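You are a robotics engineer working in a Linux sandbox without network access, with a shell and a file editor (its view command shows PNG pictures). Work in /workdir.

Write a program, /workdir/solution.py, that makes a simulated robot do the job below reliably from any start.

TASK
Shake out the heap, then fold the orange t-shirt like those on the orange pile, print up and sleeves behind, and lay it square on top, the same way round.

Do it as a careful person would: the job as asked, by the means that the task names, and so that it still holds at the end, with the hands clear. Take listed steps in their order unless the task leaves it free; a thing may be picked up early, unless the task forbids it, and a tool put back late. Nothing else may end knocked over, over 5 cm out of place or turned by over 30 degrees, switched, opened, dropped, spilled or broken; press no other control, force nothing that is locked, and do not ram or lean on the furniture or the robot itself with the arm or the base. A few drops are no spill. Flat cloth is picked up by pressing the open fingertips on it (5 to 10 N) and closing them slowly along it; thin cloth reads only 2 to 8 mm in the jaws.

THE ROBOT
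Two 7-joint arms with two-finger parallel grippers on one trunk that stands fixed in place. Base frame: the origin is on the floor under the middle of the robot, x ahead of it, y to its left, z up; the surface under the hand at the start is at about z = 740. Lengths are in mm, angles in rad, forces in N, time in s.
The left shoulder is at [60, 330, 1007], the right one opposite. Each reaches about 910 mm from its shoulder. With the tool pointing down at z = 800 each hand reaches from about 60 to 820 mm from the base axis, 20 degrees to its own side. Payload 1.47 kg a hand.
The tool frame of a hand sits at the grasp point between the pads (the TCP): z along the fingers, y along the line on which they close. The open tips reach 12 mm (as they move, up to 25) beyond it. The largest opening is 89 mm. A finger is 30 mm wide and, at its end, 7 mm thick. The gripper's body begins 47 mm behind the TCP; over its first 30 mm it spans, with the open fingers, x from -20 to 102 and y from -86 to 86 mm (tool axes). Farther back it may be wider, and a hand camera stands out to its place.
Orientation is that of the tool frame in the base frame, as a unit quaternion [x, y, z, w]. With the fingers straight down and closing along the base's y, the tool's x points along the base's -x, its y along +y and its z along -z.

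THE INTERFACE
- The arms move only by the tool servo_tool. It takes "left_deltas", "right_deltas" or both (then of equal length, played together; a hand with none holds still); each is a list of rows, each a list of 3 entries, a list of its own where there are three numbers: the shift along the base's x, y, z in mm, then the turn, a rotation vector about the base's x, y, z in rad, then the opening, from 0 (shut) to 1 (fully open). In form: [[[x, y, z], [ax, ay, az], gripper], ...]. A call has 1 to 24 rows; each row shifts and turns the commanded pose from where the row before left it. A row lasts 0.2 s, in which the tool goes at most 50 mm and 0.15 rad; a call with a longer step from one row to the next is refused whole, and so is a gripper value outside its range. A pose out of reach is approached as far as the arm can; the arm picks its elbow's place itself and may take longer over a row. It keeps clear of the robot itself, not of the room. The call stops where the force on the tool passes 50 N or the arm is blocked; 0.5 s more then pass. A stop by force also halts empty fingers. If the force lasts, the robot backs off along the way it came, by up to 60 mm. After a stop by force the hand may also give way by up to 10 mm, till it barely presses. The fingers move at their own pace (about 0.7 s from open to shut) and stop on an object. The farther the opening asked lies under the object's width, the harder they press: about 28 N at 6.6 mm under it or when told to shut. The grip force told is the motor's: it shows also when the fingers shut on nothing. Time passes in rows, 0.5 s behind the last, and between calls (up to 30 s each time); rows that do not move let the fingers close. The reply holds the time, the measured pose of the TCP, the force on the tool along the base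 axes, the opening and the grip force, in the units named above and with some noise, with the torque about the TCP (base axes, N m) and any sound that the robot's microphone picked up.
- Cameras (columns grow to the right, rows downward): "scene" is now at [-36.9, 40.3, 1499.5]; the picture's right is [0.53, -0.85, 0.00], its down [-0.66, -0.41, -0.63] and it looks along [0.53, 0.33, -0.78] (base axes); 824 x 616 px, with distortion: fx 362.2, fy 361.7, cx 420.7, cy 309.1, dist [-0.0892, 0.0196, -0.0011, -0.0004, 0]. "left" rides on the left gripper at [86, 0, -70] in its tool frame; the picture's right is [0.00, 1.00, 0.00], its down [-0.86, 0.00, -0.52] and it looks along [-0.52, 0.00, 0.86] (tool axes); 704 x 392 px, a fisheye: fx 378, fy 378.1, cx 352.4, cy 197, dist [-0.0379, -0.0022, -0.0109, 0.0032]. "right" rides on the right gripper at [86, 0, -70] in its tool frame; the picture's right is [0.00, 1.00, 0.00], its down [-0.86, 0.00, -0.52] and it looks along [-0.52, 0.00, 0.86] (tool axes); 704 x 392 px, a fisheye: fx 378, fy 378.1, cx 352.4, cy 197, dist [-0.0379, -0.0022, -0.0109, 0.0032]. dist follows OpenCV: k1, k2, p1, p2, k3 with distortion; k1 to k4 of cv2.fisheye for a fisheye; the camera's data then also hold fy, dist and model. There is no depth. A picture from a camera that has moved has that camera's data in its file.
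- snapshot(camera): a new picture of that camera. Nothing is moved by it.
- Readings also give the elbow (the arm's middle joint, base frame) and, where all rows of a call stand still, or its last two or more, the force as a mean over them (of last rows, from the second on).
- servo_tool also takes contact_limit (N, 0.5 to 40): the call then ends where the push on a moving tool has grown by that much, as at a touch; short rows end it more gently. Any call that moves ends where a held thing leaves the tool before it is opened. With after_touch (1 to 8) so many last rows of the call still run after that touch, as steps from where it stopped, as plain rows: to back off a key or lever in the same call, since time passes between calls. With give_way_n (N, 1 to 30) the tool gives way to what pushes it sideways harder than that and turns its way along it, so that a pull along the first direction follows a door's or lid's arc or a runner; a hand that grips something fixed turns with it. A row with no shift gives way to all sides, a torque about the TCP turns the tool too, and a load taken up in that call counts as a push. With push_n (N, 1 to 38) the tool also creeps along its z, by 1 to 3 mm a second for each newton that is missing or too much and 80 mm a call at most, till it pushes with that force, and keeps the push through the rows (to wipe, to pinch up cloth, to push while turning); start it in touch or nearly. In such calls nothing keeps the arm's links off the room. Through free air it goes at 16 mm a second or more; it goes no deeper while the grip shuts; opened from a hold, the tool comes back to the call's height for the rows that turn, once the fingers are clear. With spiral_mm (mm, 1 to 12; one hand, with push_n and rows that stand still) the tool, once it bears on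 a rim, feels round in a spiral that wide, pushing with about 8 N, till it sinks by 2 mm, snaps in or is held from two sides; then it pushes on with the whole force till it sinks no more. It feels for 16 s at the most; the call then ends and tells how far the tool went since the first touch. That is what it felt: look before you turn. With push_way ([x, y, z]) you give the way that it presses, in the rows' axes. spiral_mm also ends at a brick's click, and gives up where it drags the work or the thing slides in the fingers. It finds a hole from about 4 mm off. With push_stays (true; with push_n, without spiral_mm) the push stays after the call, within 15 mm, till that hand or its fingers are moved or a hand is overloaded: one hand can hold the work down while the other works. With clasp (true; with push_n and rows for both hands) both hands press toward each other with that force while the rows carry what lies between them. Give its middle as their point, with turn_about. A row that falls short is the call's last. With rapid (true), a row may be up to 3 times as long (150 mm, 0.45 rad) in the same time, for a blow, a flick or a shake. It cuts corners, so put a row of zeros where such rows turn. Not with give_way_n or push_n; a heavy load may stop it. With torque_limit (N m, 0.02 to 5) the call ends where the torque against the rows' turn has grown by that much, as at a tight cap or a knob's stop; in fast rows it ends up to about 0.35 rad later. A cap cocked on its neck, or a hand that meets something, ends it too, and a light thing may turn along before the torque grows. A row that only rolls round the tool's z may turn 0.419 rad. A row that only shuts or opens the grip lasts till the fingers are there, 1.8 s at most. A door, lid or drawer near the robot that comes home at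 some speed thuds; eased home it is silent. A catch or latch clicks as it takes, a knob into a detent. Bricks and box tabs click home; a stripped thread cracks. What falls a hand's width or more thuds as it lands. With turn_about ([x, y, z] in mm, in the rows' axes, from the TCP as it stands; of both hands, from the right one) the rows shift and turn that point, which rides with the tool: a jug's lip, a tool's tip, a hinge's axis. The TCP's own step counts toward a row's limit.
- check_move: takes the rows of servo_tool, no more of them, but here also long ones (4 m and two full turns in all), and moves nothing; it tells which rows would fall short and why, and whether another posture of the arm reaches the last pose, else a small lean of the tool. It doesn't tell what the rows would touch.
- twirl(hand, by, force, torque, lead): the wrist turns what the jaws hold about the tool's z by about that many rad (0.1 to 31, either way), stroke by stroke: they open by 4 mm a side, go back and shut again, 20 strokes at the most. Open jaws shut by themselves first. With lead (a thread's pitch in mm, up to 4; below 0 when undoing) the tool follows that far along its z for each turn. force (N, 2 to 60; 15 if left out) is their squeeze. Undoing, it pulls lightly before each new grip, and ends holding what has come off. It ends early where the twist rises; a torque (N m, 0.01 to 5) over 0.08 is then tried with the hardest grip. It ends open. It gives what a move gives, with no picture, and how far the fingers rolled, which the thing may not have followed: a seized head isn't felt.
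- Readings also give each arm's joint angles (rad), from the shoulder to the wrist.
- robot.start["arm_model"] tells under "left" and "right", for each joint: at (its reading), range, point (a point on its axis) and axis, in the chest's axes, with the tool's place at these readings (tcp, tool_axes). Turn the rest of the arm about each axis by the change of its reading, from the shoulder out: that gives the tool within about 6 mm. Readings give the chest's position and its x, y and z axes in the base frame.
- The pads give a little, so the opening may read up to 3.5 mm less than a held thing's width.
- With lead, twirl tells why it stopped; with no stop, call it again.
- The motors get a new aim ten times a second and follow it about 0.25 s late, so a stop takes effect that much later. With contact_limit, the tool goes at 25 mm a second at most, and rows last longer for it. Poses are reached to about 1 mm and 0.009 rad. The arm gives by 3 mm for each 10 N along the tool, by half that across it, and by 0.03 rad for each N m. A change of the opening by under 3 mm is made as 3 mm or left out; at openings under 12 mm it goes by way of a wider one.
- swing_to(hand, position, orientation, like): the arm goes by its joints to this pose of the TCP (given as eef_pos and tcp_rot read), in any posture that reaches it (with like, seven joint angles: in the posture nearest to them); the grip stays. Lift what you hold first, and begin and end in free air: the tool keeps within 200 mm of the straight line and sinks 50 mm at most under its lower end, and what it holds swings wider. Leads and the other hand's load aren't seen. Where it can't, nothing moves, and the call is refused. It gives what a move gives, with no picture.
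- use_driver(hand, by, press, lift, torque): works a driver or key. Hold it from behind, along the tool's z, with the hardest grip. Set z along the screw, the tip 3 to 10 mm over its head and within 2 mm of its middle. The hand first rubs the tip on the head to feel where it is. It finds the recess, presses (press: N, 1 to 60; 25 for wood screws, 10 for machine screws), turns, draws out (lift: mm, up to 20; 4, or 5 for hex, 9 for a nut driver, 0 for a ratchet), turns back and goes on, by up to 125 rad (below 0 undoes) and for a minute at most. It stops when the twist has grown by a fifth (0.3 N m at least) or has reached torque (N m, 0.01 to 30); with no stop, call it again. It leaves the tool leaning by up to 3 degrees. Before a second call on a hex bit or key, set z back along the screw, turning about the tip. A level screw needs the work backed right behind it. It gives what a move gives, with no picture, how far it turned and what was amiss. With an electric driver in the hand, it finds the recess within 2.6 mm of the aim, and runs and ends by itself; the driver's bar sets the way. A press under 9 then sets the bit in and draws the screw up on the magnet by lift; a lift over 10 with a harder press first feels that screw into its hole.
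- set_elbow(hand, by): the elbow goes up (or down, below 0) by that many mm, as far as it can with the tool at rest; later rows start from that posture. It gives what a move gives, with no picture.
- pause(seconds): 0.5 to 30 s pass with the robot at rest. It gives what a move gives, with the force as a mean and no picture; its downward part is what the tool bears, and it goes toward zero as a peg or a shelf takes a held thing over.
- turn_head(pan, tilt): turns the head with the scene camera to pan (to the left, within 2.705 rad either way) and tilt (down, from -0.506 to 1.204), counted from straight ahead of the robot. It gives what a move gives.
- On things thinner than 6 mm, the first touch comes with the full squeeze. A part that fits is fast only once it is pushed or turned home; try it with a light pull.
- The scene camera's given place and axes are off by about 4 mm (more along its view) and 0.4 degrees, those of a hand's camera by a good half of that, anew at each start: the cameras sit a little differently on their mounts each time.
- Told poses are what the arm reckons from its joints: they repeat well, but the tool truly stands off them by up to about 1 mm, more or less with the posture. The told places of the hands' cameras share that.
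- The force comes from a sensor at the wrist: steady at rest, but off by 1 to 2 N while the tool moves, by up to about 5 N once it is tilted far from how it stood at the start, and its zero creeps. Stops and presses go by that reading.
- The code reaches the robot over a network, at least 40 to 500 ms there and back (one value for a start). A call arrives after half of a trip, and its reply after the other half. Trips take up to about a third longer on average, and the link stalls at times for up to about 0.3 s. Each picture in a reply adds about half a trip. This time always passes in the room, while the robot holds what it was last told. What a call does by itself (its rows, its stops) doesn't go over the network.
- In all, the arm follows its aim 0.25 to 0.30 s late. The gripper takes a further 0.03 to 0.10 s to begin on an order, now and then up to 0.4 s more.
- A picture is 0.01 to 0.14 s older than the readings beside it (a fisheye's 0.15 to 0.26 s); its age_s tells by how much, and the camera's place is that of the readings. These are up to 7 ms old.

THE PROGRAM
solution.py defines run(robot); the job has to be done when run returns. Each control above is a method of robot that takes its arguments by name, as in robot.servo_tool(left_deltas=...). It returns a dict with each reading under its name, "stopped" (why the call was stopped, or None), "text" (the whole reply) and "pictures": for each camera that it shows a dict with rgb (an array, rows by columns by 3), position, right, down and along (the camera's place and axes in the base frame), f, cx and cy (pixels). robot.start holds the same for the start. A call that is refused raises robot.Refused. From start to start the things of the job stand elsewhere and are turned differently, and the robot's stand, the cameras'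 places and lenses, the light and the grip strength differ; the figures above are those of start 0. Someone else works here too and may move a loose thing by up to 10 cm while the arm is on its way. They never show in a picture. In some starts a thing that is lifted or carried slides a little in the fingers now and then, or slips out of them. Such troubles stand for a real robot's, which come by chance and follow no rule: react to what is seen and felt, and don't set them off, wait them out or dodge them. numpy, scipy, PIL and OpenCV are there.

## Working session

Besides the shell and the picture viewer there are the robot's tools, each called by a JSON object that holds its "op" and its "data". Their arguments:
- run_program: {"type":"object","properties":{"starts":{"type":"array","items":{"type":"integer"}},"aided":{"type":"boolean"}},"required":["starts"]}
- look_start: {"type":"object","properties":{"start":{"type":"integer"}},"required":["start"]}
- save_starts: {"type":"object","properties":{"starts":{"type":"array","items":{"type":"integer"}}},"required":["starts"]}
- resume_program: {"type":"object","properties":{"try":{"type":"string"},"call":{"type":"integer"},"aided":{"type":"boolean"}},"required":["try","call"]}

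Start 0 reads:
time: 0.0
left_eef_pos: [359.6, 538.0, 1097.2]
left_tcp_rot: [-0.001, 1.0, 0.0, 0.0]
left_wrist_force: [0.0, 0.0, 0.0]
left_wrist_torque: [0.0, 0.0, 0.0]
left_gripper_width: 88.9
left_gripper_force: 0.0
left_joint angles: [-0.934, -0.394, 0.258, 2.04, 0.098, 1.484, 2.438]
left_elbow: [32.0, 269.1, 1297.0]
right_eef_pos: [462.0, 19.2, 1049.4]
right_tcp_rot: [0.0, 1.0, 0.0, -0.001]
right_wrist_force: [0.0, 0.0, 0.0]
right_wrist_torque: [0.0, 0.0, 0.0]
right_gripper_width: 88.9
right_gripper_force: 0.0
right_joint angles: [0.557, 0.188, 0.18, 1.574, -0.035, 1.382, -2.403]
right_elbow: [145.0, -265.9, 1285.0]
chest position: [-0.1, -0.0, 1006.8]
chest axes: [[1.0, 0.0, 0.0], [0.0, 1.0, 0.0], [0.0, 0.0, 1.0]]
head pan, tilt: [0.553, 0.894]
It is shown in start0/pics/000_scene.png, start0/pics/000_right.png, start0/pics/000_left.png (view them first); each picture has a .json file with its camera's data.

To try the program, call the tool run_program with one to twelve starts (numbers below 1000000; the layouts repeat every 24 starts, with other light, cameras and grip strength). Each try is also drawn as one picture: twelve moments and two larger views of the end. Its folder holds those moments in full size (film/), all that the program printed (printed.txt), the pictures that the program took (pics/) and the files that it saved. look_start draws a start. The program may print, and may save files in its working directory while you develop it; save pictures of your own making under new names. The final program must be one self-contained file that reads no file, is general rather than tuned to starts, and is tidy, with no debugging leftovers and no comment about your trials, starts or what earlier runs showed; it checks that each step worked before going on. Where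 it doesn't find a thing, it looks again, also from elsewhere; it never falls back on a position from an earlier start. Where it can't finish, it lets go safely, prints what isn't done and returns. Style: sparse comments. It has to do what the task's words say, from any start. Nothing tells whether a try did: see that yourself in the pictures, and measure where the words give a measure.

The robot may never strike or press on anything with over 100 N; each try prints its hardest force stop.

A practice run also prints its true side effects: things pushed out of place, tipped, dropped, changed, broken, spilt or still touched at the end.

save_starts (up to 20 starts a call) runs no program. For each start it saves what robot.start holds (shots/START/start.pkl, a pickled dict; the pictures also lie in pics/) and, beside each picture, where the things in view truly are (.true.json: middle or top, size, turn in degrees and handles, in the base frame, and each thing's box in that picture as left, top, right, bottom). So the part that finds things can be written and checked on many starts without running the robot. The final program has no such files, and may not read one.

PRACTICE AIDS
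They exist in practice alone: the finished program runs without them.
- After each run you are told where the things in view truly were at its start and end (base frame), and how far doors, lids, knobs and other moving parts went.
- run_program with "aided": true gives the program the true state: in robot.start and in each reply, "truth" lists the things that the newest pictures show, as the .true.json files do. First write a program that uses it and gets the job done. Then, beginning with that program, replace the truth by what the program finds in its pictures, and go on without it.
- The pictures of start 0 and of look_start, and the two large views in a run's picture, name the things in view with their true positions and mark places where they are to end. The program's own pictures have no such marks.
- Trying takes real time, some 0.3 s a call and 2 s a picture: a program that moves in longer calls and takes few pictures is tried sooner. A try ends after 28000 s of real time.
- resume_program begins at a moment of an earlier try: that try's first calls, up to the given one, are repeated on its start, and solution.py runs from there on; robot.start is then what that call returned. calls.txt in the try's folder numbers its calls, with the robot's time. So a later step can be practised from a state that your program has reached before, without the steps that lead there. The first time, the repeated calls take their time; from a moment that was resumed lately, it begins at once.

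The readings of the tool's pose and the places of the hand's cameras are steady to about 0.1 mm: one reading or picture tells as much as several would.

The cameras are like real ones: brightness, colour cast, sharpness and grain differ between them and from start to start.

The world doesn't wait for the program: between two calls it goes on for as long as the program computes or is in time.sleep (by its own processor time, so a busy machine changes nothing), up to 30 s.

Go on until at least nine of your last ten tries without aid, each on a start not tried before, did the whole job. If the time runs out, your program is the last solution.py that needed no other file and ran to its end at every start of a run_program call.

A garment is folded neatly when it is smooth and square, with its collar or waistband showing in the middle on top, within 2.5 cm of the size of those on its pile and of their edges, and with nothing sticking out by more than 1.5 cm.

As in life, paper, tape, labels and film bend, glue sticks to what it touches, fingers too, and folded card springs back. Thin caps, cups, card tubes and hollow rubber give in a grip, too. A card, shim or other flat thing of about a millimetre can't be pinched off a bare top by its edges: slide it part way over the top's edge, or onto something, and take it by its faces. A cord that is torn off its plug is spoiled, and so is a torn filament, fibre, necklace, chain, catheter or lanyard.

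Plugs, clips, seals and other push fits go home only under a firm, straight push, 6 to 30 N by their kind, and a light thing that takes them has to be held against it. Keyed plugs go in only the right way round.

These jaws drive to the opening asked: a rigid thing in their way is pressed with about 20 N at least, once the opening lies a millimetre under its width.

```bash
cd /workdir; ls -laR . | head -50; cat start0/pics/*.json; nproc; free -g; python3 -c "import cv2, scipy, numpy; print(cv2.__version__, scipy.__version__, numpy.__version__)"; pip list 2>/dev/null
```

```text
.:
total 16
drwxr-xr-x  4 agent agent 4096 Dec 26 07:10 .
drwxr-xr-x 22 root  root  4096 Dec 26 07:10 ..
drwxr-xr-x  2 agent agent 4096 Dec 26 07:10 pics
drwxr-xr-x  3 agent agent 4096 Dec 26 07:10 start0

./pics:
total 8
drwxr-xr-x 2 agent agent 4096 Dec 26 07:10 .
drwxr-xr-x 4 agent agent 4096 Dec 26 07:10 ..

./start0:
total 12
drwxr-xr-x 3 agent agent 4096 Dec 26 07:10 .
drwxr-xr-x 4 agent agent 4096 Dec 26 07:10 ..
drwxr-xr-x 2 agent agent 4096 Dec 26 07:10 pics

./start0/pics:
total 1440
drwxr-xr-x 2 agent agent   4096 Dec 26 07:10 .
drwxr-xr-x 3 agent agent   4096 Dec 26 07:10 ..
-rw-r--r-- 1 agent agent    271 Jan  1  1970 000_left.json
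-rw-r--r-- 1 agent agent 423306 Jan  1  1970 000_left.png
-rw-r--r-- 1 agent agent    266 Jan  1  1970 000_right.json
-rw-r--r-- 1 agent agent 361087 Jan  1  1970 000_right.png
-rw-r--r-- 1 agent agent    274 Jan  1  1970 000_scene.json
-rw-r--r-- 1 agent agent 662708 Jan  1  1970 000_scene.png
{"position": [274.5, 537.4, 1166.5], "right": [-0.0006, 1.0, 0.0004], "down": [0.8569, 0.0004, 0.5155], "along": [0.5155, 0.0007, -0.8569], "f": 378.0, "cx": 352.4, "cy": 197.0, "fy": 378.1, "dist": [-0.0379, -0.0022, -0.0109, 0.0032], "model": "fisheye", "age_s": 0.199}{"position": [376.7, 18.6, 1119.3], "right": [0.0, 1.0, -0.0003], "down": [0.857, 0.0001, 0.5153], "along": [0.5153, -0.0003, -0.857], "f": 378.0, "cx": 352.4, "cy": 197.0, "fy": 378.1, "dist": [-0.0379, -0.0022, -0.0109, 0.0032], "model": "fisheye", "age_s": 0.179}{"position": [-36.9, 40.3, 1499.5], "right": [0.5262, -0.8504, 0.0], "down": [-0.663, -0.4102, -0.6262], "along": [0.5326, 0.3295, -0.7796], "f": 362.2, "cx": 420.7, "cy": 309.1, "fy": 361.7, "dist": [-0.0892, 0.0196, -0.0011, -0.0004, 0], "model": "radial", "age_s": 0.113}2
               total        used        free      shared  buff/cache   available
Mem:               3           0           3           0           0           3
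Swap:              0           0           0
4.12.0 1.16.1 2.3.5
```

View /workdir/start0/pics/000_scene.png

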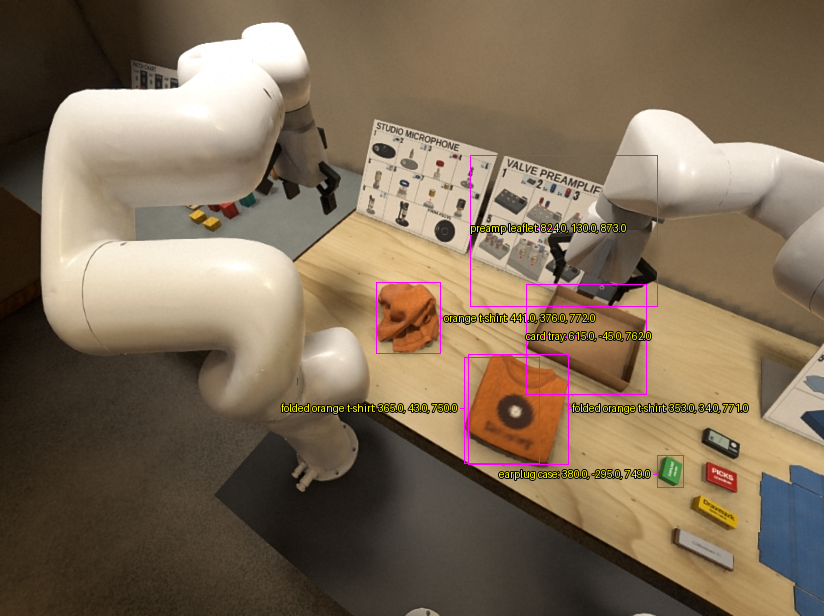

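View /workdir/start0/pics/000_right.png

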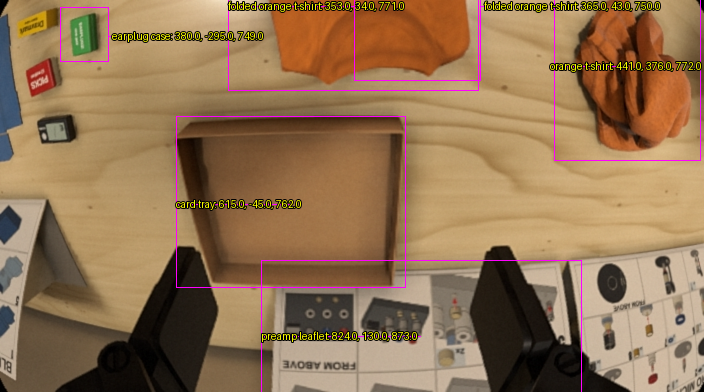

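View /workdir/start0/pics/000_left.png

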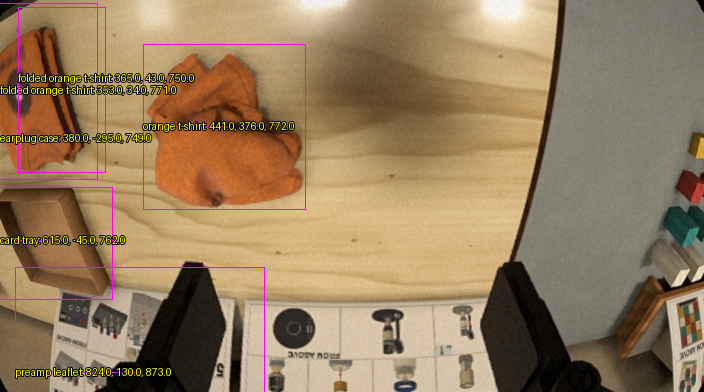

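{"op": "save_starts", "data": {"starts": [0,1,2,3,4,5,6,7,8,9,10,11]}}

```text
shots/0: start.pkl, pics/000_scene.true.json, pics/000_right.true.json, pics/000_left.true.json
shots/1: start.pkl, pics/000_scene.true.json, pics/000_right.true.json, pics/000_left.true.json
shots/2: start.pkl, pics/000_scene.true.json, pics/000_right.true.json, pics/000_left.true.json
shots/3: start.pkl, pics/000_scene.true.json, pics/000_right.true.json, pics/000_left.true.json
shots/4: start.pkl, pics/000_scene.true.json, pics/000_right.true.json, pics/000_left.true.json
shots/5: start.pkl, pics/000_scene.true.json, pics/000_right.true.json, pics/000_left.true.json
shots/6: start.pkl, pics/000_scene.true.json, pics/000_right.true.json, pics/000_left.true.json
shots/7: start.pkl, pics/000_scene.true.json, pics/000_right.true.json, pics/000_left.true.json
shots/8: start.pkl, pics/000_scene.true.json, pics/000_right.true.json, pics/000_left.true.json
shots/9: start.pkl, pics/000_scene.true.json, pics/000_right.true.json, pics/000_left.true.json
shots/10: start.pkl, pics/000_scene.true.json, pics/000_right.true.json, pics/000_left.true.json
shots/11: start.pkl, pics/000_scene.true.json, pics/000_right.true.json, pics/000_left.true.json
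```

{"op": "look_start", "data": {"start": 1}}

```text
time: 0.0
left_eef_pos: [391.7, 433.0, 1080.5]
left_tcp_rot: [-0.002, 1.0, -0.002, 0.0]
left_wrist_force: [0.0, 0.0, 0.0]
left_wrist_torque: [0.0, 0.0, 0.0]
left_gripper_width: 88.9
left_gripper_force: 0.0
left_joint angles: [-0.77, -0.48, 0.358, 2.138, 0.166, 1.459, 2.676]
left_elbow: [7.0, 252.9, 1290.0]
right_eef_pos: [388.6, 47.2, 1104.5]
right_tcp_rot: [-0.001, 1.0, 0.001, 0.0]
right_wrist_force: [0.0, 0.0, 0.0]
right_wrist_torque: [0.0, 0.0, 0.0]
right_gripper_width: 88.9
right_gripper_force: 0.1
right_joint angles: [0.775, 0.086, 0.084, 1.546, -0.007, 1.508, -2.285]
right_elbow: [112.0, -273.0, 1295.1]
chest position: [-0.1, -0.0, 1006.9]
chest axes: [[1.0, 0.0004, 0.0], [-0.0004, 1.0, 0.0], [0.0, 0.0, 1.0]]
head pan, tilt: [0.771, 0.848]
pictures: runs/002_start1/pics/000_scene.png, runs/002_start1/pics/000_right.png, runs/002_start1/pics/000_left.png
```

```bash
cd /workdir; cat shots/0/pics/000_scene.true.json; echo; cat shots/1/pics/000_scene.true.json; echo; python3 -c "
import pickle
s=pickle.load(open('shots/0/start.pkl','rb'))
for k,v in s.items():
    if k=='pictures':
        for c,p in v.items(): print(c,{a:(b if a!='rgb' else b.shape) for a,b in p.items()})
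    else: print(k,':',v)
"
python3 -c "
from PIL import Image
for g in range(3):
    im=Image.new('RGB',(1648,1232))
    for i in range(4):
        im.paste(Image.open(f'shots/{g*4+i}/pics/000_scene.png'),((i%2)*824,(i//2)*616))
    im.save(f'pics/sheet{g}.png')
"
```

```text
{"time_s": 0.0, "things": [{"name": "orange t-shirt", "centre": [441.0, 376.0, 772.0], "corners": [[334.0, 396.0, 745.0], [397.0, 281.0, 760.0], [533.0, 365.0, 747.0], [516.0, 471.0, 744.0]], "top_z": 846.0, "own_corners": [[438.0, 438.0, 742.0], [438.0, 389.0, 741.0], [345.0, 344.0, 741.0], [512.0, 424.0, 741.0]], "lies_open": 0.2, "neck": [420.0, 288.0, 744.0], "box": [376, 282, 440, 353]}, {"name": "folded orange t-shirt", "centre": [353.0, 34.0, 771.0], "size": [189.0, 229.0, 21.0], "yaw": -83.0, "tilt": 0, "foot_top_z": [761.0, 782.0], "box": [468, 354, 568, 464]}, {"name": "folded orange t-shirt", "centre": [365.0, 43.0, 750.0], "size": [189.0, 229.0, 21.0], "yaw": -85.0, "tilt": 0, "foot_top_z": [738.0, 762.0], "box": [464, 357, 539, 463]}, {"name": "card tray", "centre": [615.0, -45.0, 762.0], "size": [240.0, 210.0, 45.0], "yaw": -90.0, "tilt": 0, "foot_top_z": [740.0, 785.0], "box": [526, 284, 646, 394]}, {"name": "preamp leaflet", "centre": [824.0, 130.0, 873.0], "size": [420.0, 193.0, 265.0], "yaw": -90.0, "tilt": 0, "foot_top_z": [740.0, 1005.0], "box": [470, 155, 657, 306]}, {"name": "earplug case", "centre": [380.0, -295.0, 749.0], "size": [48.0, 34.0, 19.0], "yaw": -2.0, "tilt": 0, "foot_top_z": [740.0, 759.0], "box": [657, 455, 683, 487]}]}
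{"time_s": 0.0, "things": [{"name": "orange t-shirt", "centre": [419.0, 384.0, 772.0], "corners": [[327.0, 395.0, 747.0], [344.0, 289.0, 744.0], [526.0, 364.0, 745.0], [463.0, 479.0, 760.0]], "top_z": 846.0, "own_corners": [[422.0, 322.0, 742.0], [421.0, 371.0, 741.0], [515.0, 416.0, 741.0], [348.0, 337.0, 741.0]], "lies_open": 0.2, "neck": [440.0, 473.0, 744.0], "box": [423, 303, 486, 379]}, {"name": "folded orange t-shirt", "centre": [356.0, 15.0, 771.0], "size": [189.0, 229.0, 21.0], "yaw": -94.0, "tilt": 0, "foot_top_z": [761.0, 782.0], "box": [503, 391, 624, 516]}, {"name": "folded orange t-shirt", "centre": [366.0, 14.0, 750.0], "size": [189.0, 229.0, 21.0], "yaw": -97.0, "tilt": 0, "foot_top_z": [738.0, 762.0], "box": [501, 397, 565, 512]}, {"name": "card tray", "centre": [615.0, -45.0, 762.0], "size": [240.0, 210.0, 45.0], "yaw": -90.0, "tilt": 0, "foot_top_z": [740.0, 785.0], "box": [570, 329, 705, 457]}]}
stopped : None
text : time: 0.0
left_eef_pos: [359.6, 538.0, 1097.2]
left_tcp_rot: [-0.001, 1.0, 0.0, 0.0]
left_wrist_force: [0.0, 0.0, 0.0]
left_wrist_torque: [0.0, 0.0, 0.0]
left_gripper_width: 88.9
left_gripper_force: 0.0
left_joint angles: [-0.934, -0.394, 0.258, 2.04, 0.098, 1.484, 2.438]
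left_elbow: [32.0, 269.1, 1297.0]
right_eef_pos: [462.0, 19.2, 1049.4]
right_tcp_rot: [0.0, 1.0, 0.0, -0.001]
right_wrist_force: [0.0, 0.0, 0.0]
right_wrist_torque: [0.0, 0.0, 0.0]
right_gripper_width: 88.9
right_gripper_force: 0.0
right_joint angles: [0.557, 0.188, 0.18, 1.574, -0.035, 1.382, -2.403]
right_elbow: [145.0, -265.9, 1285.0]
chest position: [-0.1, -0.0, 1006.8]
chest axes: [[1.0, 0.0, 0.0], [0.0, 1.0, 0.0], [0.0, 0.0, 1.0]]
head pan, tilt: [0.553, 0.894]
time : 0.0
left_eef_pos : [359.6, 538.0, 1097.2]
left_tcp_rot : [-0.001, 1.0, 0.0, 0.0]
left_wrist_force : [0.0, 0.0, 0.0]
left_wrist_torque : [0.0, 0.0, 0.0]
left_gripper_width : 88.9
left_gripper_force : 0.0
left_joint angles : [-0.934, -0.394, 0.258, 2.04, 0.098, 1.484, 2.438]
left_elbow : [32.0, 269.1, 1297.0]
right_eef_pos : [462.0, 19.2, 1049.4]
right_tcp_rot : [0.0, 1.0, 0.0, -0.001]
right_wrist_force : [0.0, 0.0, 0.0]
right_wrist_torque : [0.0, 0.0, 0.0]
right_gripper_width : 88.9
right_gripper_force : 0.0
right_joint angles : [0.557, 0.188, 0.18, 1.574, -0.035, 1.382, -2.403]
right_elbow : [145.0, -265.9, 1285.0]
chest position : [-0.1, -0.0, 1006.8]
chest axes : [[1.0, 0.0, 0.0], [0.0, 1.0, 0.0], [0.0, 0.0, 1.0]]
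head pan, tilt : [0.553, 0.894]
scene {'position': array([ -36.9,   40.3, 1499.5]), 'right': array([ 0.5262, -0.8504,  0.    ]), 'down': array([-0.663 , -0.4102, -0.6262]), 'along': array([ 0.5326,  0.3295, -0.7796]), 'f': 362.2, 'cx': 420.7, 'cy': 309.1, 'fy': 361.7, 'dist': array([-0.0892,  0.0196, -0.0011, -0.0004,  0.    ]), 'model': 'radial', 'age_s': 0.113, 'rgb': (616, 824, 3)}
right {'position': array([ 376.7,   18.6, 1119.3]), 'right': array([ 0.e+00,  1.e+00, -3.e-04]), 'down': array([8.570e-01, 1.000e-04, 5.153e-01]), 'along': array([ 5.153e-01, -3.000e-04, -8.570e-01]), 'f': 378.0, 'cx': 352.4, 'cy': 197.0, 'fy': 378.1, 'dist': array([-0.0379, -0.0022, -0.0109,  0.0032]), 'model': 'fisheye', 'age_s': 0.179, 'rgb': (392, 704, 3)}
left {'position': array([ 274.5,  537.4, 1166.5]), 'right': array([-6.e-04,  1.e+00,  4.e-04]), 'down': array([8.569e-01, 4.000e-04, 5.155e-01]), 'along': array([ 5.155e-01,  7.000e-04, -8.569e-01]), 'f': 378.0, 'cx': 352.4, 'cy': 197.0, 'fy': 378.1, 'dist': array([-0.0379, -0.0022, -0.0109,  0.0032]), 'model': 'fisheye', 'age_s': 0.199, 'rgb': (392, 704, 3)}
arm_model : {'left': {'at': [-0.93462, -0.3941, 0.25761, 2.04081, 0.09826, 1.48388, 2.43822], 'range': [[-3.05433, 3.05433], [-2.02458, 2.05949], [-3.05433, 3.05433], [-0.05236, 3.15905], [-3.05433, 3.05433], [-1.65806, 3.10669], [-3.05433, 3.05433]], 'point': [[60.0, 330.0, 0.0], [60.0, 330.0, 0.0], [-6.9, 239.5, 270.5], [31.8, 269.2, 290.0], [301.8, 488.8, 337.0], [301.8, 488.8, 337.0], [359.7, 538.0, 240.0]], 'axis': [[0.0, 0.0, -1.0], [-0.8044, 0.5942, 0.0], [0.2282, 0.3089, -0.9233], [-0.638, 0.7638, 0.0979], [-0.759, -0.6452, 0.0872], [-0.6476, 0.762, 0.0002], [0.0004, 0.0, 1.0]], 'slides': [False, False, False, False, False, False, False], 'tcp': [359.6, 538.0, 90.2], 'tool_axes':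 [[-1.0, -0.0011, 0.0004], [-0.0011, 1.0, 0.0], [-0.0004, 0.0, -1.0]]}, 'right': {'at': [0.55606, 0.18937, 0.17959, 1.57429, -0.03403, 1.38213, -2.40297], 'range': [[-3.05433, 3.05433], [-2.02458, 2.05949], [-3.05433, 3.05433], [-0.05236, 3.15905], [-3.05433, 3.05433], [-1.65806, 3.10669], [-3.05433, 3.05433]], 'point': [[60.0, -330.0, 0.0], [60.0, -330.0, 0.0], [106.8, -300.9, 287.8], [145.0, -266.1, 278.0], [406.2, -31.7, 289.5], [406.2, -31.7, 289.5], [462.3, 19.4, 192.4]], 'axis': [[0.0, 0.0, 1.0], [-0.5279, 0.8493, 0.0], [0.1599, 0.0994, 0.9821], [-0.6684, 0.743, 0.0336], [0.7258, 0.6615, -0.1886], [-0.6736, 0.7391, 0.0001], [-0.0009, -0.0007, -1.0]], 'slides': [False, False, False, False, False, False, False], 'tcp': [462.1, 19.3, 42.6], 'tool_axes': [[-1.0, -0.0004, 0.0009], [-0.0004, 1.0, -0.0007], [-0.0009, -0.0007, -1.0]]}}
```

View /workdir/pics/sheet0.png

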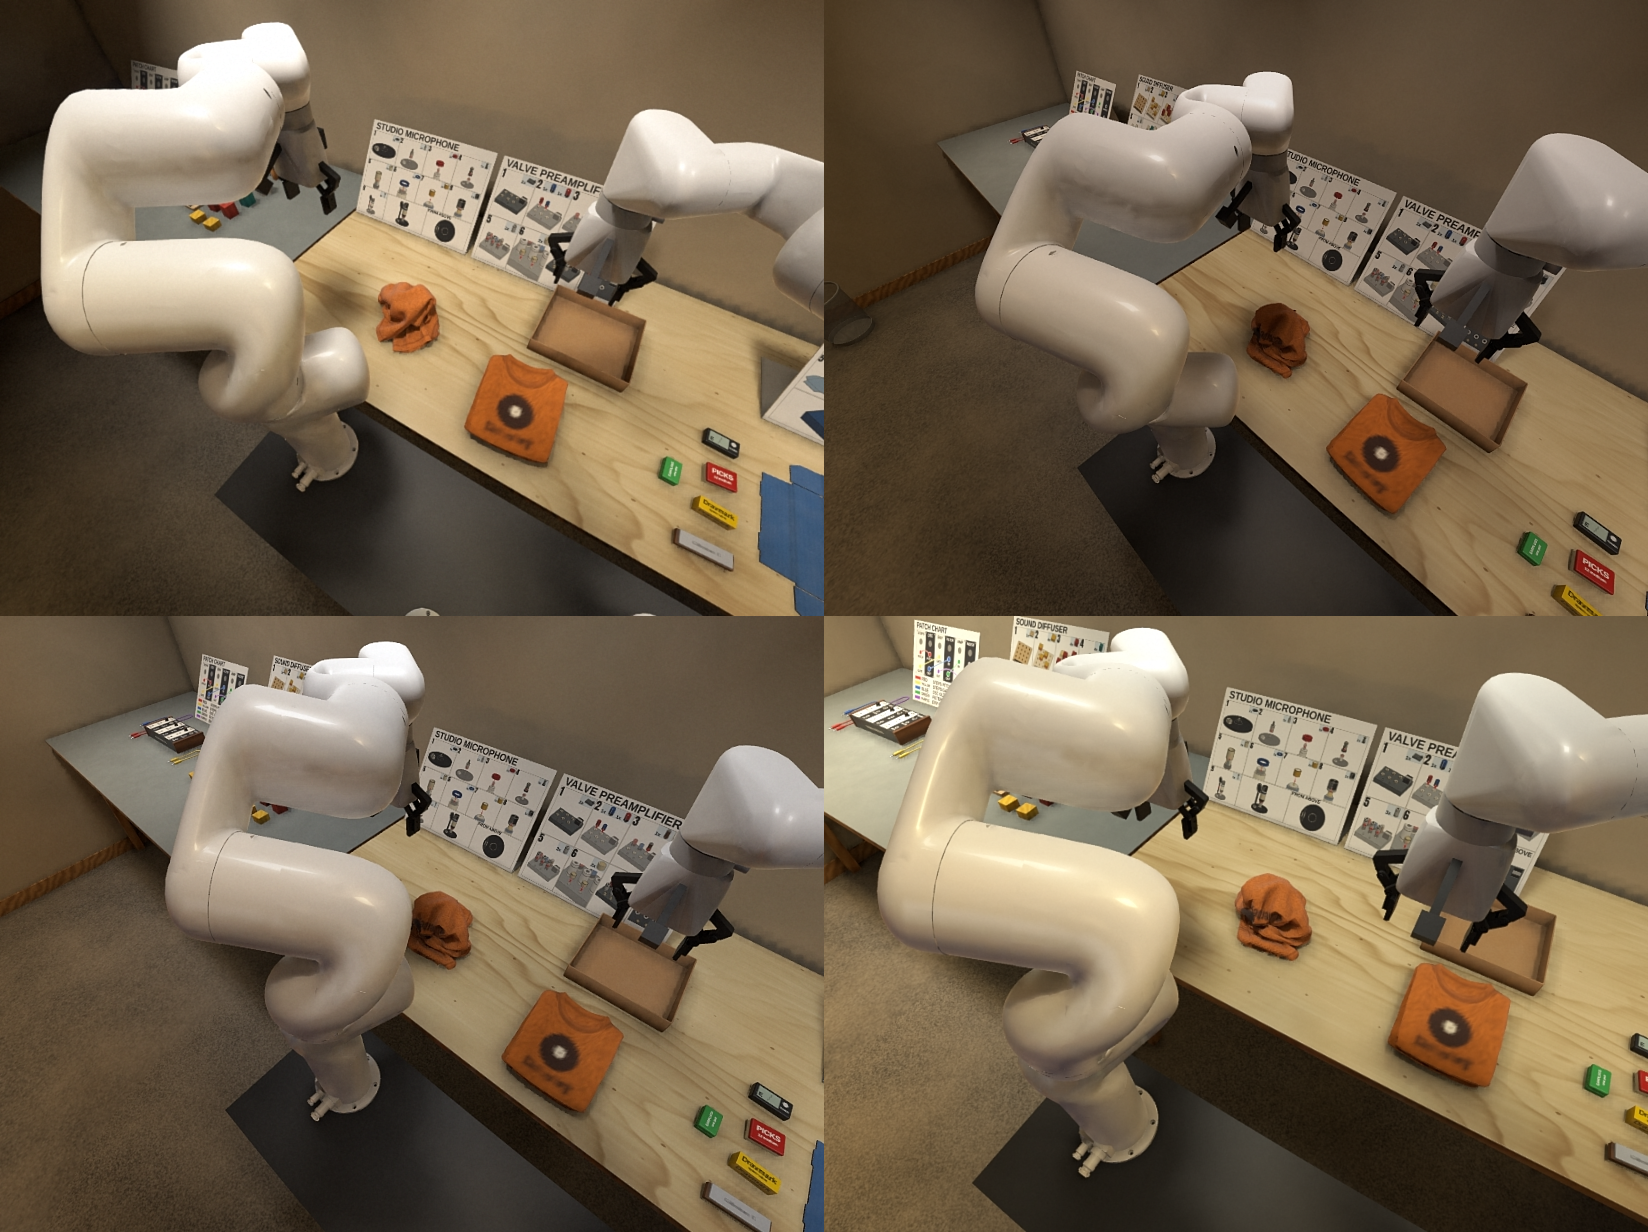

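View /workdir/pics/sheet1.png

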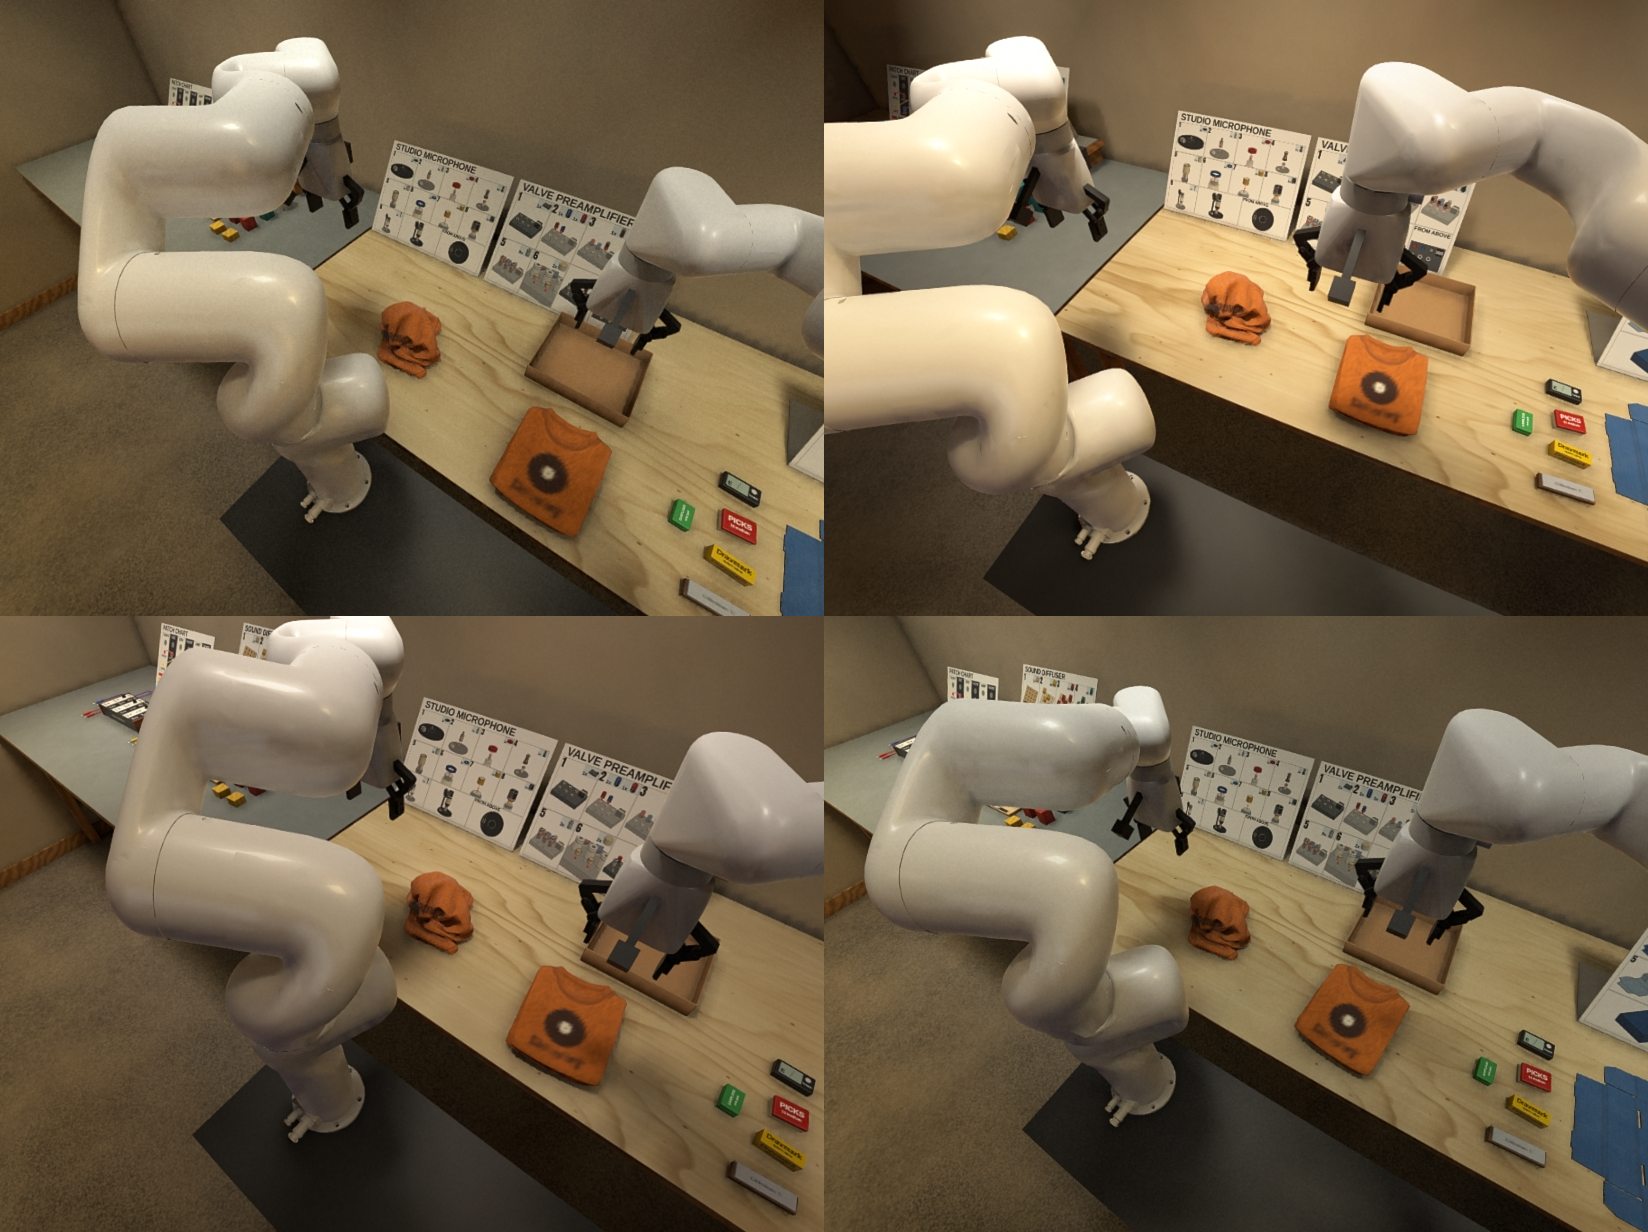

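View /workdir/pics/sheet2.png

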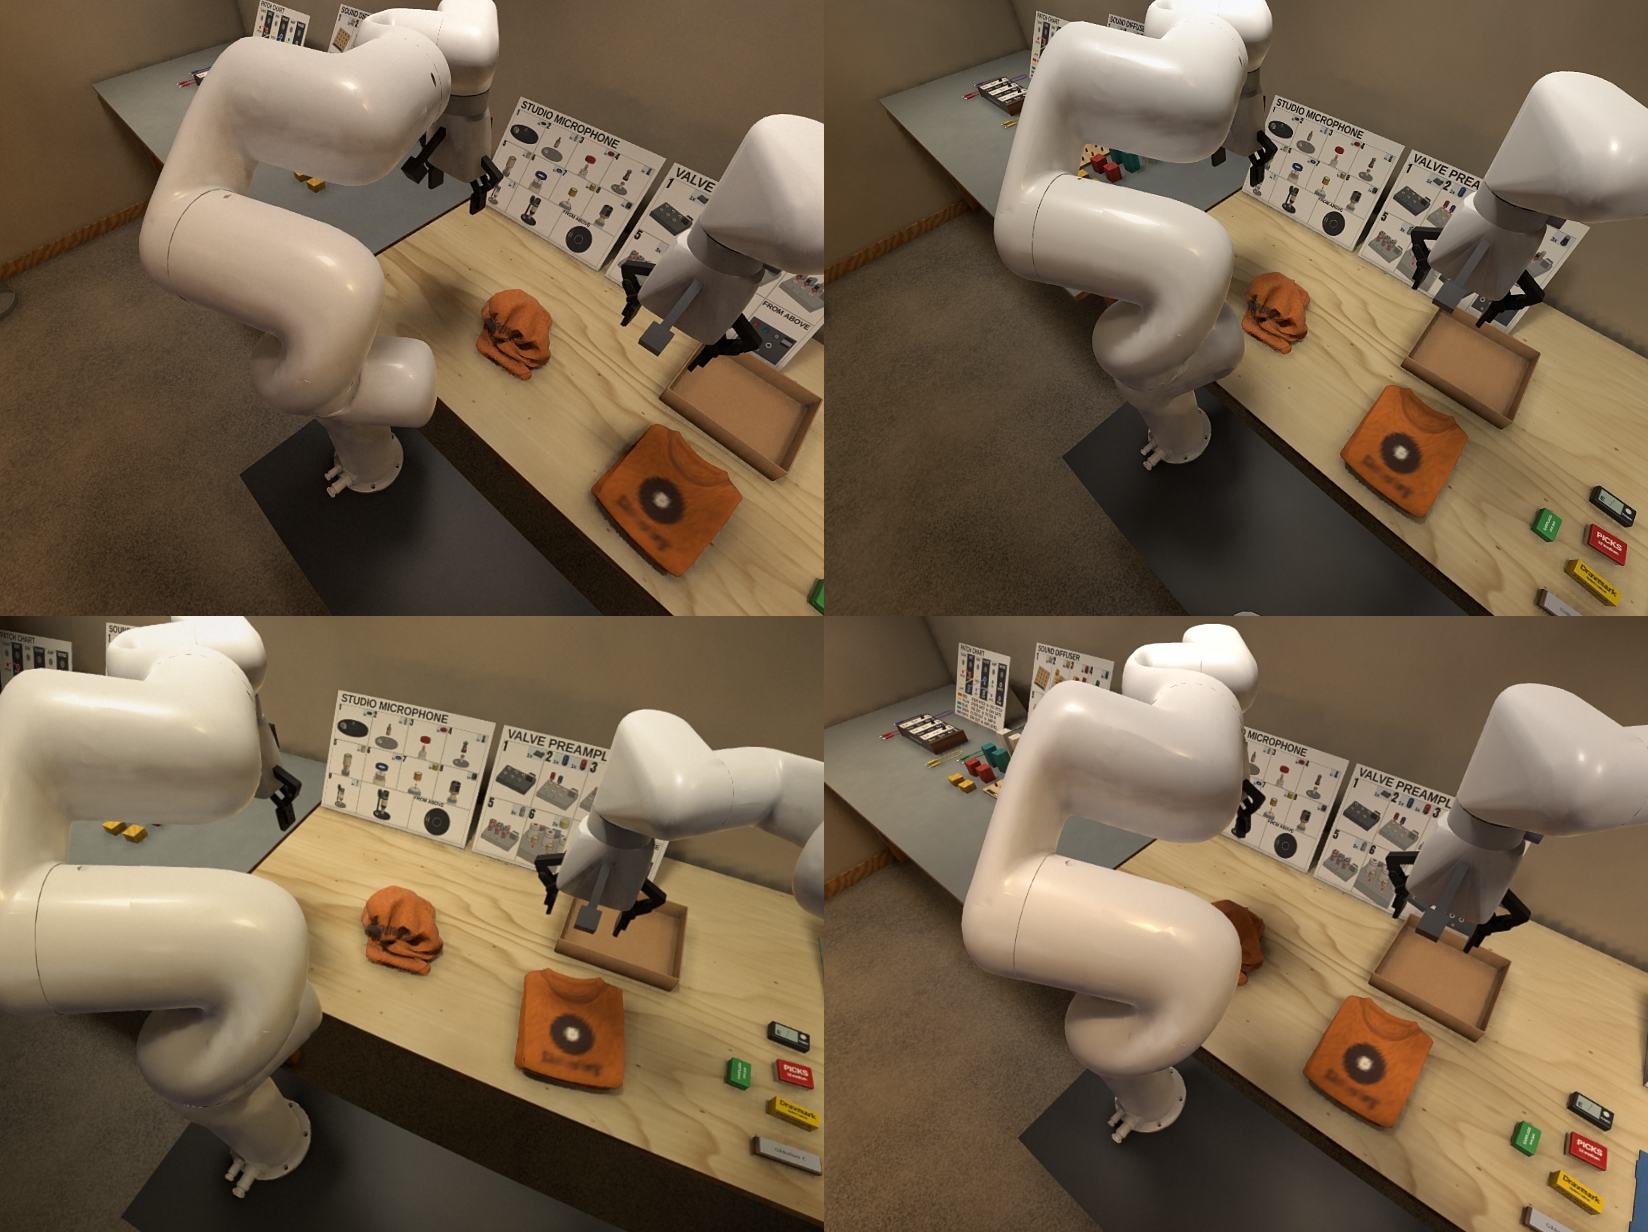

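{"op": "save_starts", "data": {"starts": [12,13,14,15,16,17,18,19,20,21,22,23]}}

```text
shots/12: start.pkl, pics/000_scene.true.json, pics/000_right.true.json, pics/000_left.true.json
shots/13: start.pkl, pics/000_scene.true.json, pics/000_right.true.json, pics/000_left.true.json
shots/14: start.pkl, pics/000_scene.true.json, pics/000_right.true.json, pics/000_left.true.json
shots/15: start.pkl, pics/000_scene.true.json, pics/000_right.true.json, pics/000_left.true.json
shots/16: start.pkl, pics/000_scene.true.json, pics/000_right.true.json, pics/000_left.true.json
shots/17: start.pkl, pics/000_scene.true.json, pics/000_right.true.json, pics/000_left.true.json
shots/18: start.pkl, pics/000_scene.true.json, pics/000_right.true.json, pics/000_left.true.json
shots/19: start.pkl, pics/000_scene.true.json, pics/000_right.true.json, pics/000_left.true.json
shots/20: start.pkl, pics/000_scene.true.json, pics/000_right.true.json, pics/000_left.true.json
shots/21: start.pkl, pics/000_scene.true.json, pics/000_right.true.json, pics/000_left.true.json
shots/22: start.pkl, pics/000_scene.true.json, pics/000_right.true.json, pics/000_left.true.json
shots/23: start.pkl, pics/000_scene.true.json, pics/000_right.true.json, pics/000_left.true.json
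```

```bash
cd /workdir; cat > tools_truth.py <<'E'
import json,glob,numpy as np,pickle
for s in range(24):
    th={}
    for c in ['scene','left','right']:
        try: d=json.load(open(f'shots/{s}/pics/000_{c}.true.json'))
        except: continue
        for t in d['things']:
            th[(t['name'],tuple(t['centre']))]=t
    out=f'{s:2d} '
    for (n,c),t in sorted(th.items()):
        if n=='orange t-shirt':
            oc=np.array(t['own_corners']); nk=np.array(t['neck']); c=np.array(c)
            d=nk-c
            out+=f"| heap {c} ang {np.degrees(np.arctan2(d[1],d[0])):.0f} r {np.hypot(*d[:2]):.0f} top {t['top_z']} d {[int(np.hypot(*(o-c)[:2])) for o in oc]} "
        elif n.startswith('folded'): out+=f"| {c} {t['yaw']} "
        elif n=='card tray': out+=f"| tray {c[:2]}"
    print(out)
E
python3 tools_truth.py; cat shots/*/pics/*.true.json | grep -o '"name": "[^"]*"' | sort | uniq -c
```

```text
 0 | tray (615.0, -45.0)| (353.0, 34.0, 771.0) -83.0 | (365.0, 43.0, 750.0) -85.0 | heap [441. 376. 772.] ang -103 r 90 top 846.0 d [62, 13, 101, 85] 
 1 | tray (615.0, -45.0)| (356.0, 15.0, 771.0) -94.0 | (366.0, 14.0, 750.0) -97.0 | heap [419. 384. 772.] ang 77 r 91 top 846.0 d [62, 13, 101, 85] 
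 2 | tray (660.0, 10.0)| (387.0, 42.0, 771.0) -88.0 | (398.0, 47.0, 750.0) -90.0 | heap [469. 434. 772.] ang 77 r 90 top 846.0 d [62, 13, 101, 85] 
 3 | (512.0, -80.0, 771.0) -88.0 | (522.0, -76.0, 750.0) -91.0 | heap [569. 334. 772.] ang 77 r 91 top 846.0 d [62, 13, 101, 85] 
 4 | tray (600.0, 26.0)| (326.0, 1.0, 771.0) -89.0 | (336.0, 4.0, 750.0) -92.0 | heap [419. 434. 772.] ang 77 r 90 top 846.0 d [62, 13, 101, 85] 
 5 | (504.0, -46.0, 771.0) -87.0 | (515.0, -41.0, 750.0) -90.0 | heap [569. 334. 772.] ang 77 r 91 top 846.0 d [62, 13, 101, 85] 
 6 | tray (712.0, -8.0)| (442.0, 63.0, 771.0) -82.0 | (454.0, 73.0, 750.0) -85.0 | heap [519. 434. 772.] ang 77 r 91 top 846.0 d [62, 13, 101, 85] 
 7 | tray (665.0, 5.0)| (404.0, 36.0, 771.0) -96.0 | (413.0, 34.0, 750.0) -98.0 | heap [469. 434. 772.] ang 77 r 91 top 846.0 d [62, 13, 101, 85] 
 8 | (391.0, -80.0, 771.0) -95.0 | (401.0, -81.0, 750.0) -98.0 | heap [469. 334. 772.] ang 77 r 91 top 846.0 d [62, 13, 101, 85] 
 9 | tray (605.0, -39.0)| (335.0, -21.0, 771.0) -88.0 | (345.0, -17.0, 750.0) -91.0 | heap [419. 384. 772.] ang 77 r 91 top 846.0 d [62, 13, 101, 85] 
10 | tray (715.0, -95.0)| (448.0, -48.0, 771.0) -79.0 | (458.0, -36.0, 750.0) -81.0 | heap [519. 334. 772.] ang 77 r 91 top 846.0 d [62, 13, 101, 85] 
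11 | tray (615.0, 5.0)| (355.0, 47.0, 771.0) -88.0 | (365.0, 52.0, 750.0) -91.0 | heap [419. 434. 772.] ang 77 r 91 top 846.0 d [62, 13, 101, 85] 
12 | (432.0, -91.0, 771.0) -91.0 | (442.0, -89.0, 750.0) -94.0 | heap [541. 376. 772.] ang -103 r 90 top 846.0 d [62, 13, 100, 85] 
13 | tray (665.0, -95.0)| (392.0, -78.0, 771.0) -84.0 | (404.0, -69.0, 750.0) -86.0 | heap [469. 334. 772.] ang 77 r 91 top 846.0 d [62, 13, 101, 85] 
14 | (410.0, 40.0, 771.0) -84.0 | (422.0, 48.0, 750.0) -87.0 | heap [469. 384. 772.] ang 77 r 91 top 846.0 d [62, 13, 101, 85] 
15 | tray (715.0, -45.0)| (451.0, 24.0, 771.0) -96.0 | (461.0, 22.0, 750.0) -98.0 | heap [541. 376. 772.] ang -103 r 90 top 846.0 d [62, 13, 101, 85] 
16 | tray (665.0, 5.0)| (399.0, -14.0, 771.0) -83.0 | (410.0, -4.0, 750.0) -86.0 | heap [491. 426. 772.] ang -103 r 90 top 846.0 d [62, 13, 101, 85] 
17 | (507.0, -112.0, 771.0) -91.0 | (517.0, -110.0, 750.0) -93.0 | heap [569. 334. 772.] ang 77 r 90 top 846.0 d [62, 13, 101, 85] 
18 | (403.0, -64.0, 771.0) -86.0 | (415.0, -57.0, 750.0) -88.0 | heap [469. 384. 772.] ang 77 r 91 top 846.0 d [62, 13, 101, 85] 
19 | tray (665.0, 5.0)| (396.0, 113.0, 771.0) -96.0 | (406.0, 111.0, 750.0) -98.0 | heap [469. 434. 772.] ang 77 r 90 top 846.0 d [62, 13, 101, 85] 
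20 | tray (615.0, -45.0)| (354.0, 38.0, 771.0) -80.0 | (365.0, 50.0, 750.0) -82.0 | heap [441. 376. 772.] ang -103 r 90 top 846.0 d [62, 13, 101, 85] 
21 | (486.0, -35.0, 771.0) -93.0 | (496.0, -35.0, 750.0) -96.0 | heap [569. 334. 772.] ang 77 r 91 top 846.0 d [62, 13, 101, 85] 
22 | tray (653.0, 4.0)| (383.0, 68.0, 771.0) -85.0 | (395.0, 76.0, 750.0) -88.0 | heap [491. 426. 772.] ang -103 r 90 top 846.0 d [62, 13, 101, 85] 
23 | tray (665.0, 5.0)| (405.0, 9.0, 771.0) -92.0 | (415.0, 11.0, 750.0) -94.0 | heap [491. 426. 772.] ang -103 r 90 top 846.0 d [62, 13, 101, 85] 
     48 "name": "card tray"
     30 "name": "earplug case"
    144 "name": "folded orange t-shirt"
      3 "name": "guitar tuner"
     72 "name": "orange t-shirt"
      3 "name": "pick tin"
     12 "name": "preamp leaflet"
      3 "name": "valve carton"
```

```bash
cd /workdir; mkdir -p dev; cat > dev/viz.py <<'E'
import numpy as np, cv2, json, pickle
from PIL import Image
def load(p):
    c=json.load(open(p.replace('.png','.json')))
    c={k:(np.array(v) if isinstance(v,list) else v) for k,v in c.items()}
    c['rgb']=np.array(Image.open(p).convert('RGB'))
    return c
def project(c,P):
    d=np.asarray(P,float)-c['position']
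    x,y,z=d@c['right'],d@c['down'],d@c['along']
    k=c['dist']
    if c['model']=='fisheye':
        r=np.hypot(x,y)+1e-9; t=np.arctan2(r,z); t2=t*t
        s=t*(1+t2*(k[0]+t2*(k[1]+t2*(k[2]+t2*k[3]))))/r
        u,v=x*s,y*s; ok=t<1.25
    else:
        ok=z>1; z=np.maximum(z,1); x,y=x/z,y/z; r2=x*x+y*y
        s=1+r2*(k[0]+r2*(k[1]+r2*k[4]))
        u=x*s+2*k[2]*x*y+k[3]*(r2+2*x*x); v=y*s+k[2]*(r2+2*y*y)+2*k[3]*x*y
        ok&=r2<4
    return np.stack([np.where(ok,c['f']*u+c['cx'],-99),np.where(ok,c['fy']*v+c['cy'],-99)],-1)
def top(c,z=742,x=(100,950),y=(-350,950),s=1.0,grid=True):
    X,Y=np.meshgrid(np.arange(x[1],x[0],-s),np.arange(y[1],y[0],-s),indexing='ij')
    uv=project(c,np.stack([X,Y,np.full_like(X,z,dtype=float)],-1)).astype(np.float32)
    im=cv2.remap(c['rgb'],uv[...,0],uv[...,1],cv2.INTER_CUBIC)
    if grid:
        for gx in range(int(np.ceil(x[0]/100))*100,int(x[1]),100):
            r=int((x[1]-gx)/s); im[r:r+1,::3]=(0,255,255); cv2.putText(im,str(gx),(2,r-2),0,0.4,(0,255,255),1)
        for gy in range(int(np.ceil(y[0]/100))*100,int(y[1]),100):
            r=int((y[1]-gy)/s); im[::3,r:r+1]=(0,255,255); cv2.putText(im,str(gy),(r+2,12),0,0.4,(0,255,255),1)
    return im
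def sheet(ims,cols,path,labels=None,scale=1.0):
    ims=[np.array(Image.open(i).convert('RGB')) if isinstance(i,str) else i for i in ims]
    ims=[cv2.resize(i,None,fx=scale,fy=scale,interpolation=cv2.INTER_AREA) if scale!=1 else i for i in ims]
    h=max(i.shape[0] for i in ims); w=max(i.shape[1] for i in ims)
    out=np.zeros((h*((len(ims)+cols-1)//cols),w*cols,3),np.uint8)
    for k,i in enumerate(ims):
        r,c=divmod(k,cols); out[r*h:r*h+i.shape[0],c*w:c*w+i.shape[1]]=i
        if labels: cv2.putText(out,str(labels[k]),(c*w+4,r*h+16),0,0.5,(255,255,0),1,cv2.LINE_AA)
    Image.fromarray(out).save(path)
E
cd dev; python3 -c "
from viz import *
Image.fromarray(top(load('../shots/5/pics/000_scene.png'),x=(100,1100))).save('../pics/a.png')
sheet([top(load(f'../shots/{s}/pics/000_{c}.png'),z=760,x=(200,750),y=(100,700),s=1) for s in (0,1,5) for c in ('left','right')],3,'../pics/b.png')
"
```

```text
(no output)
```

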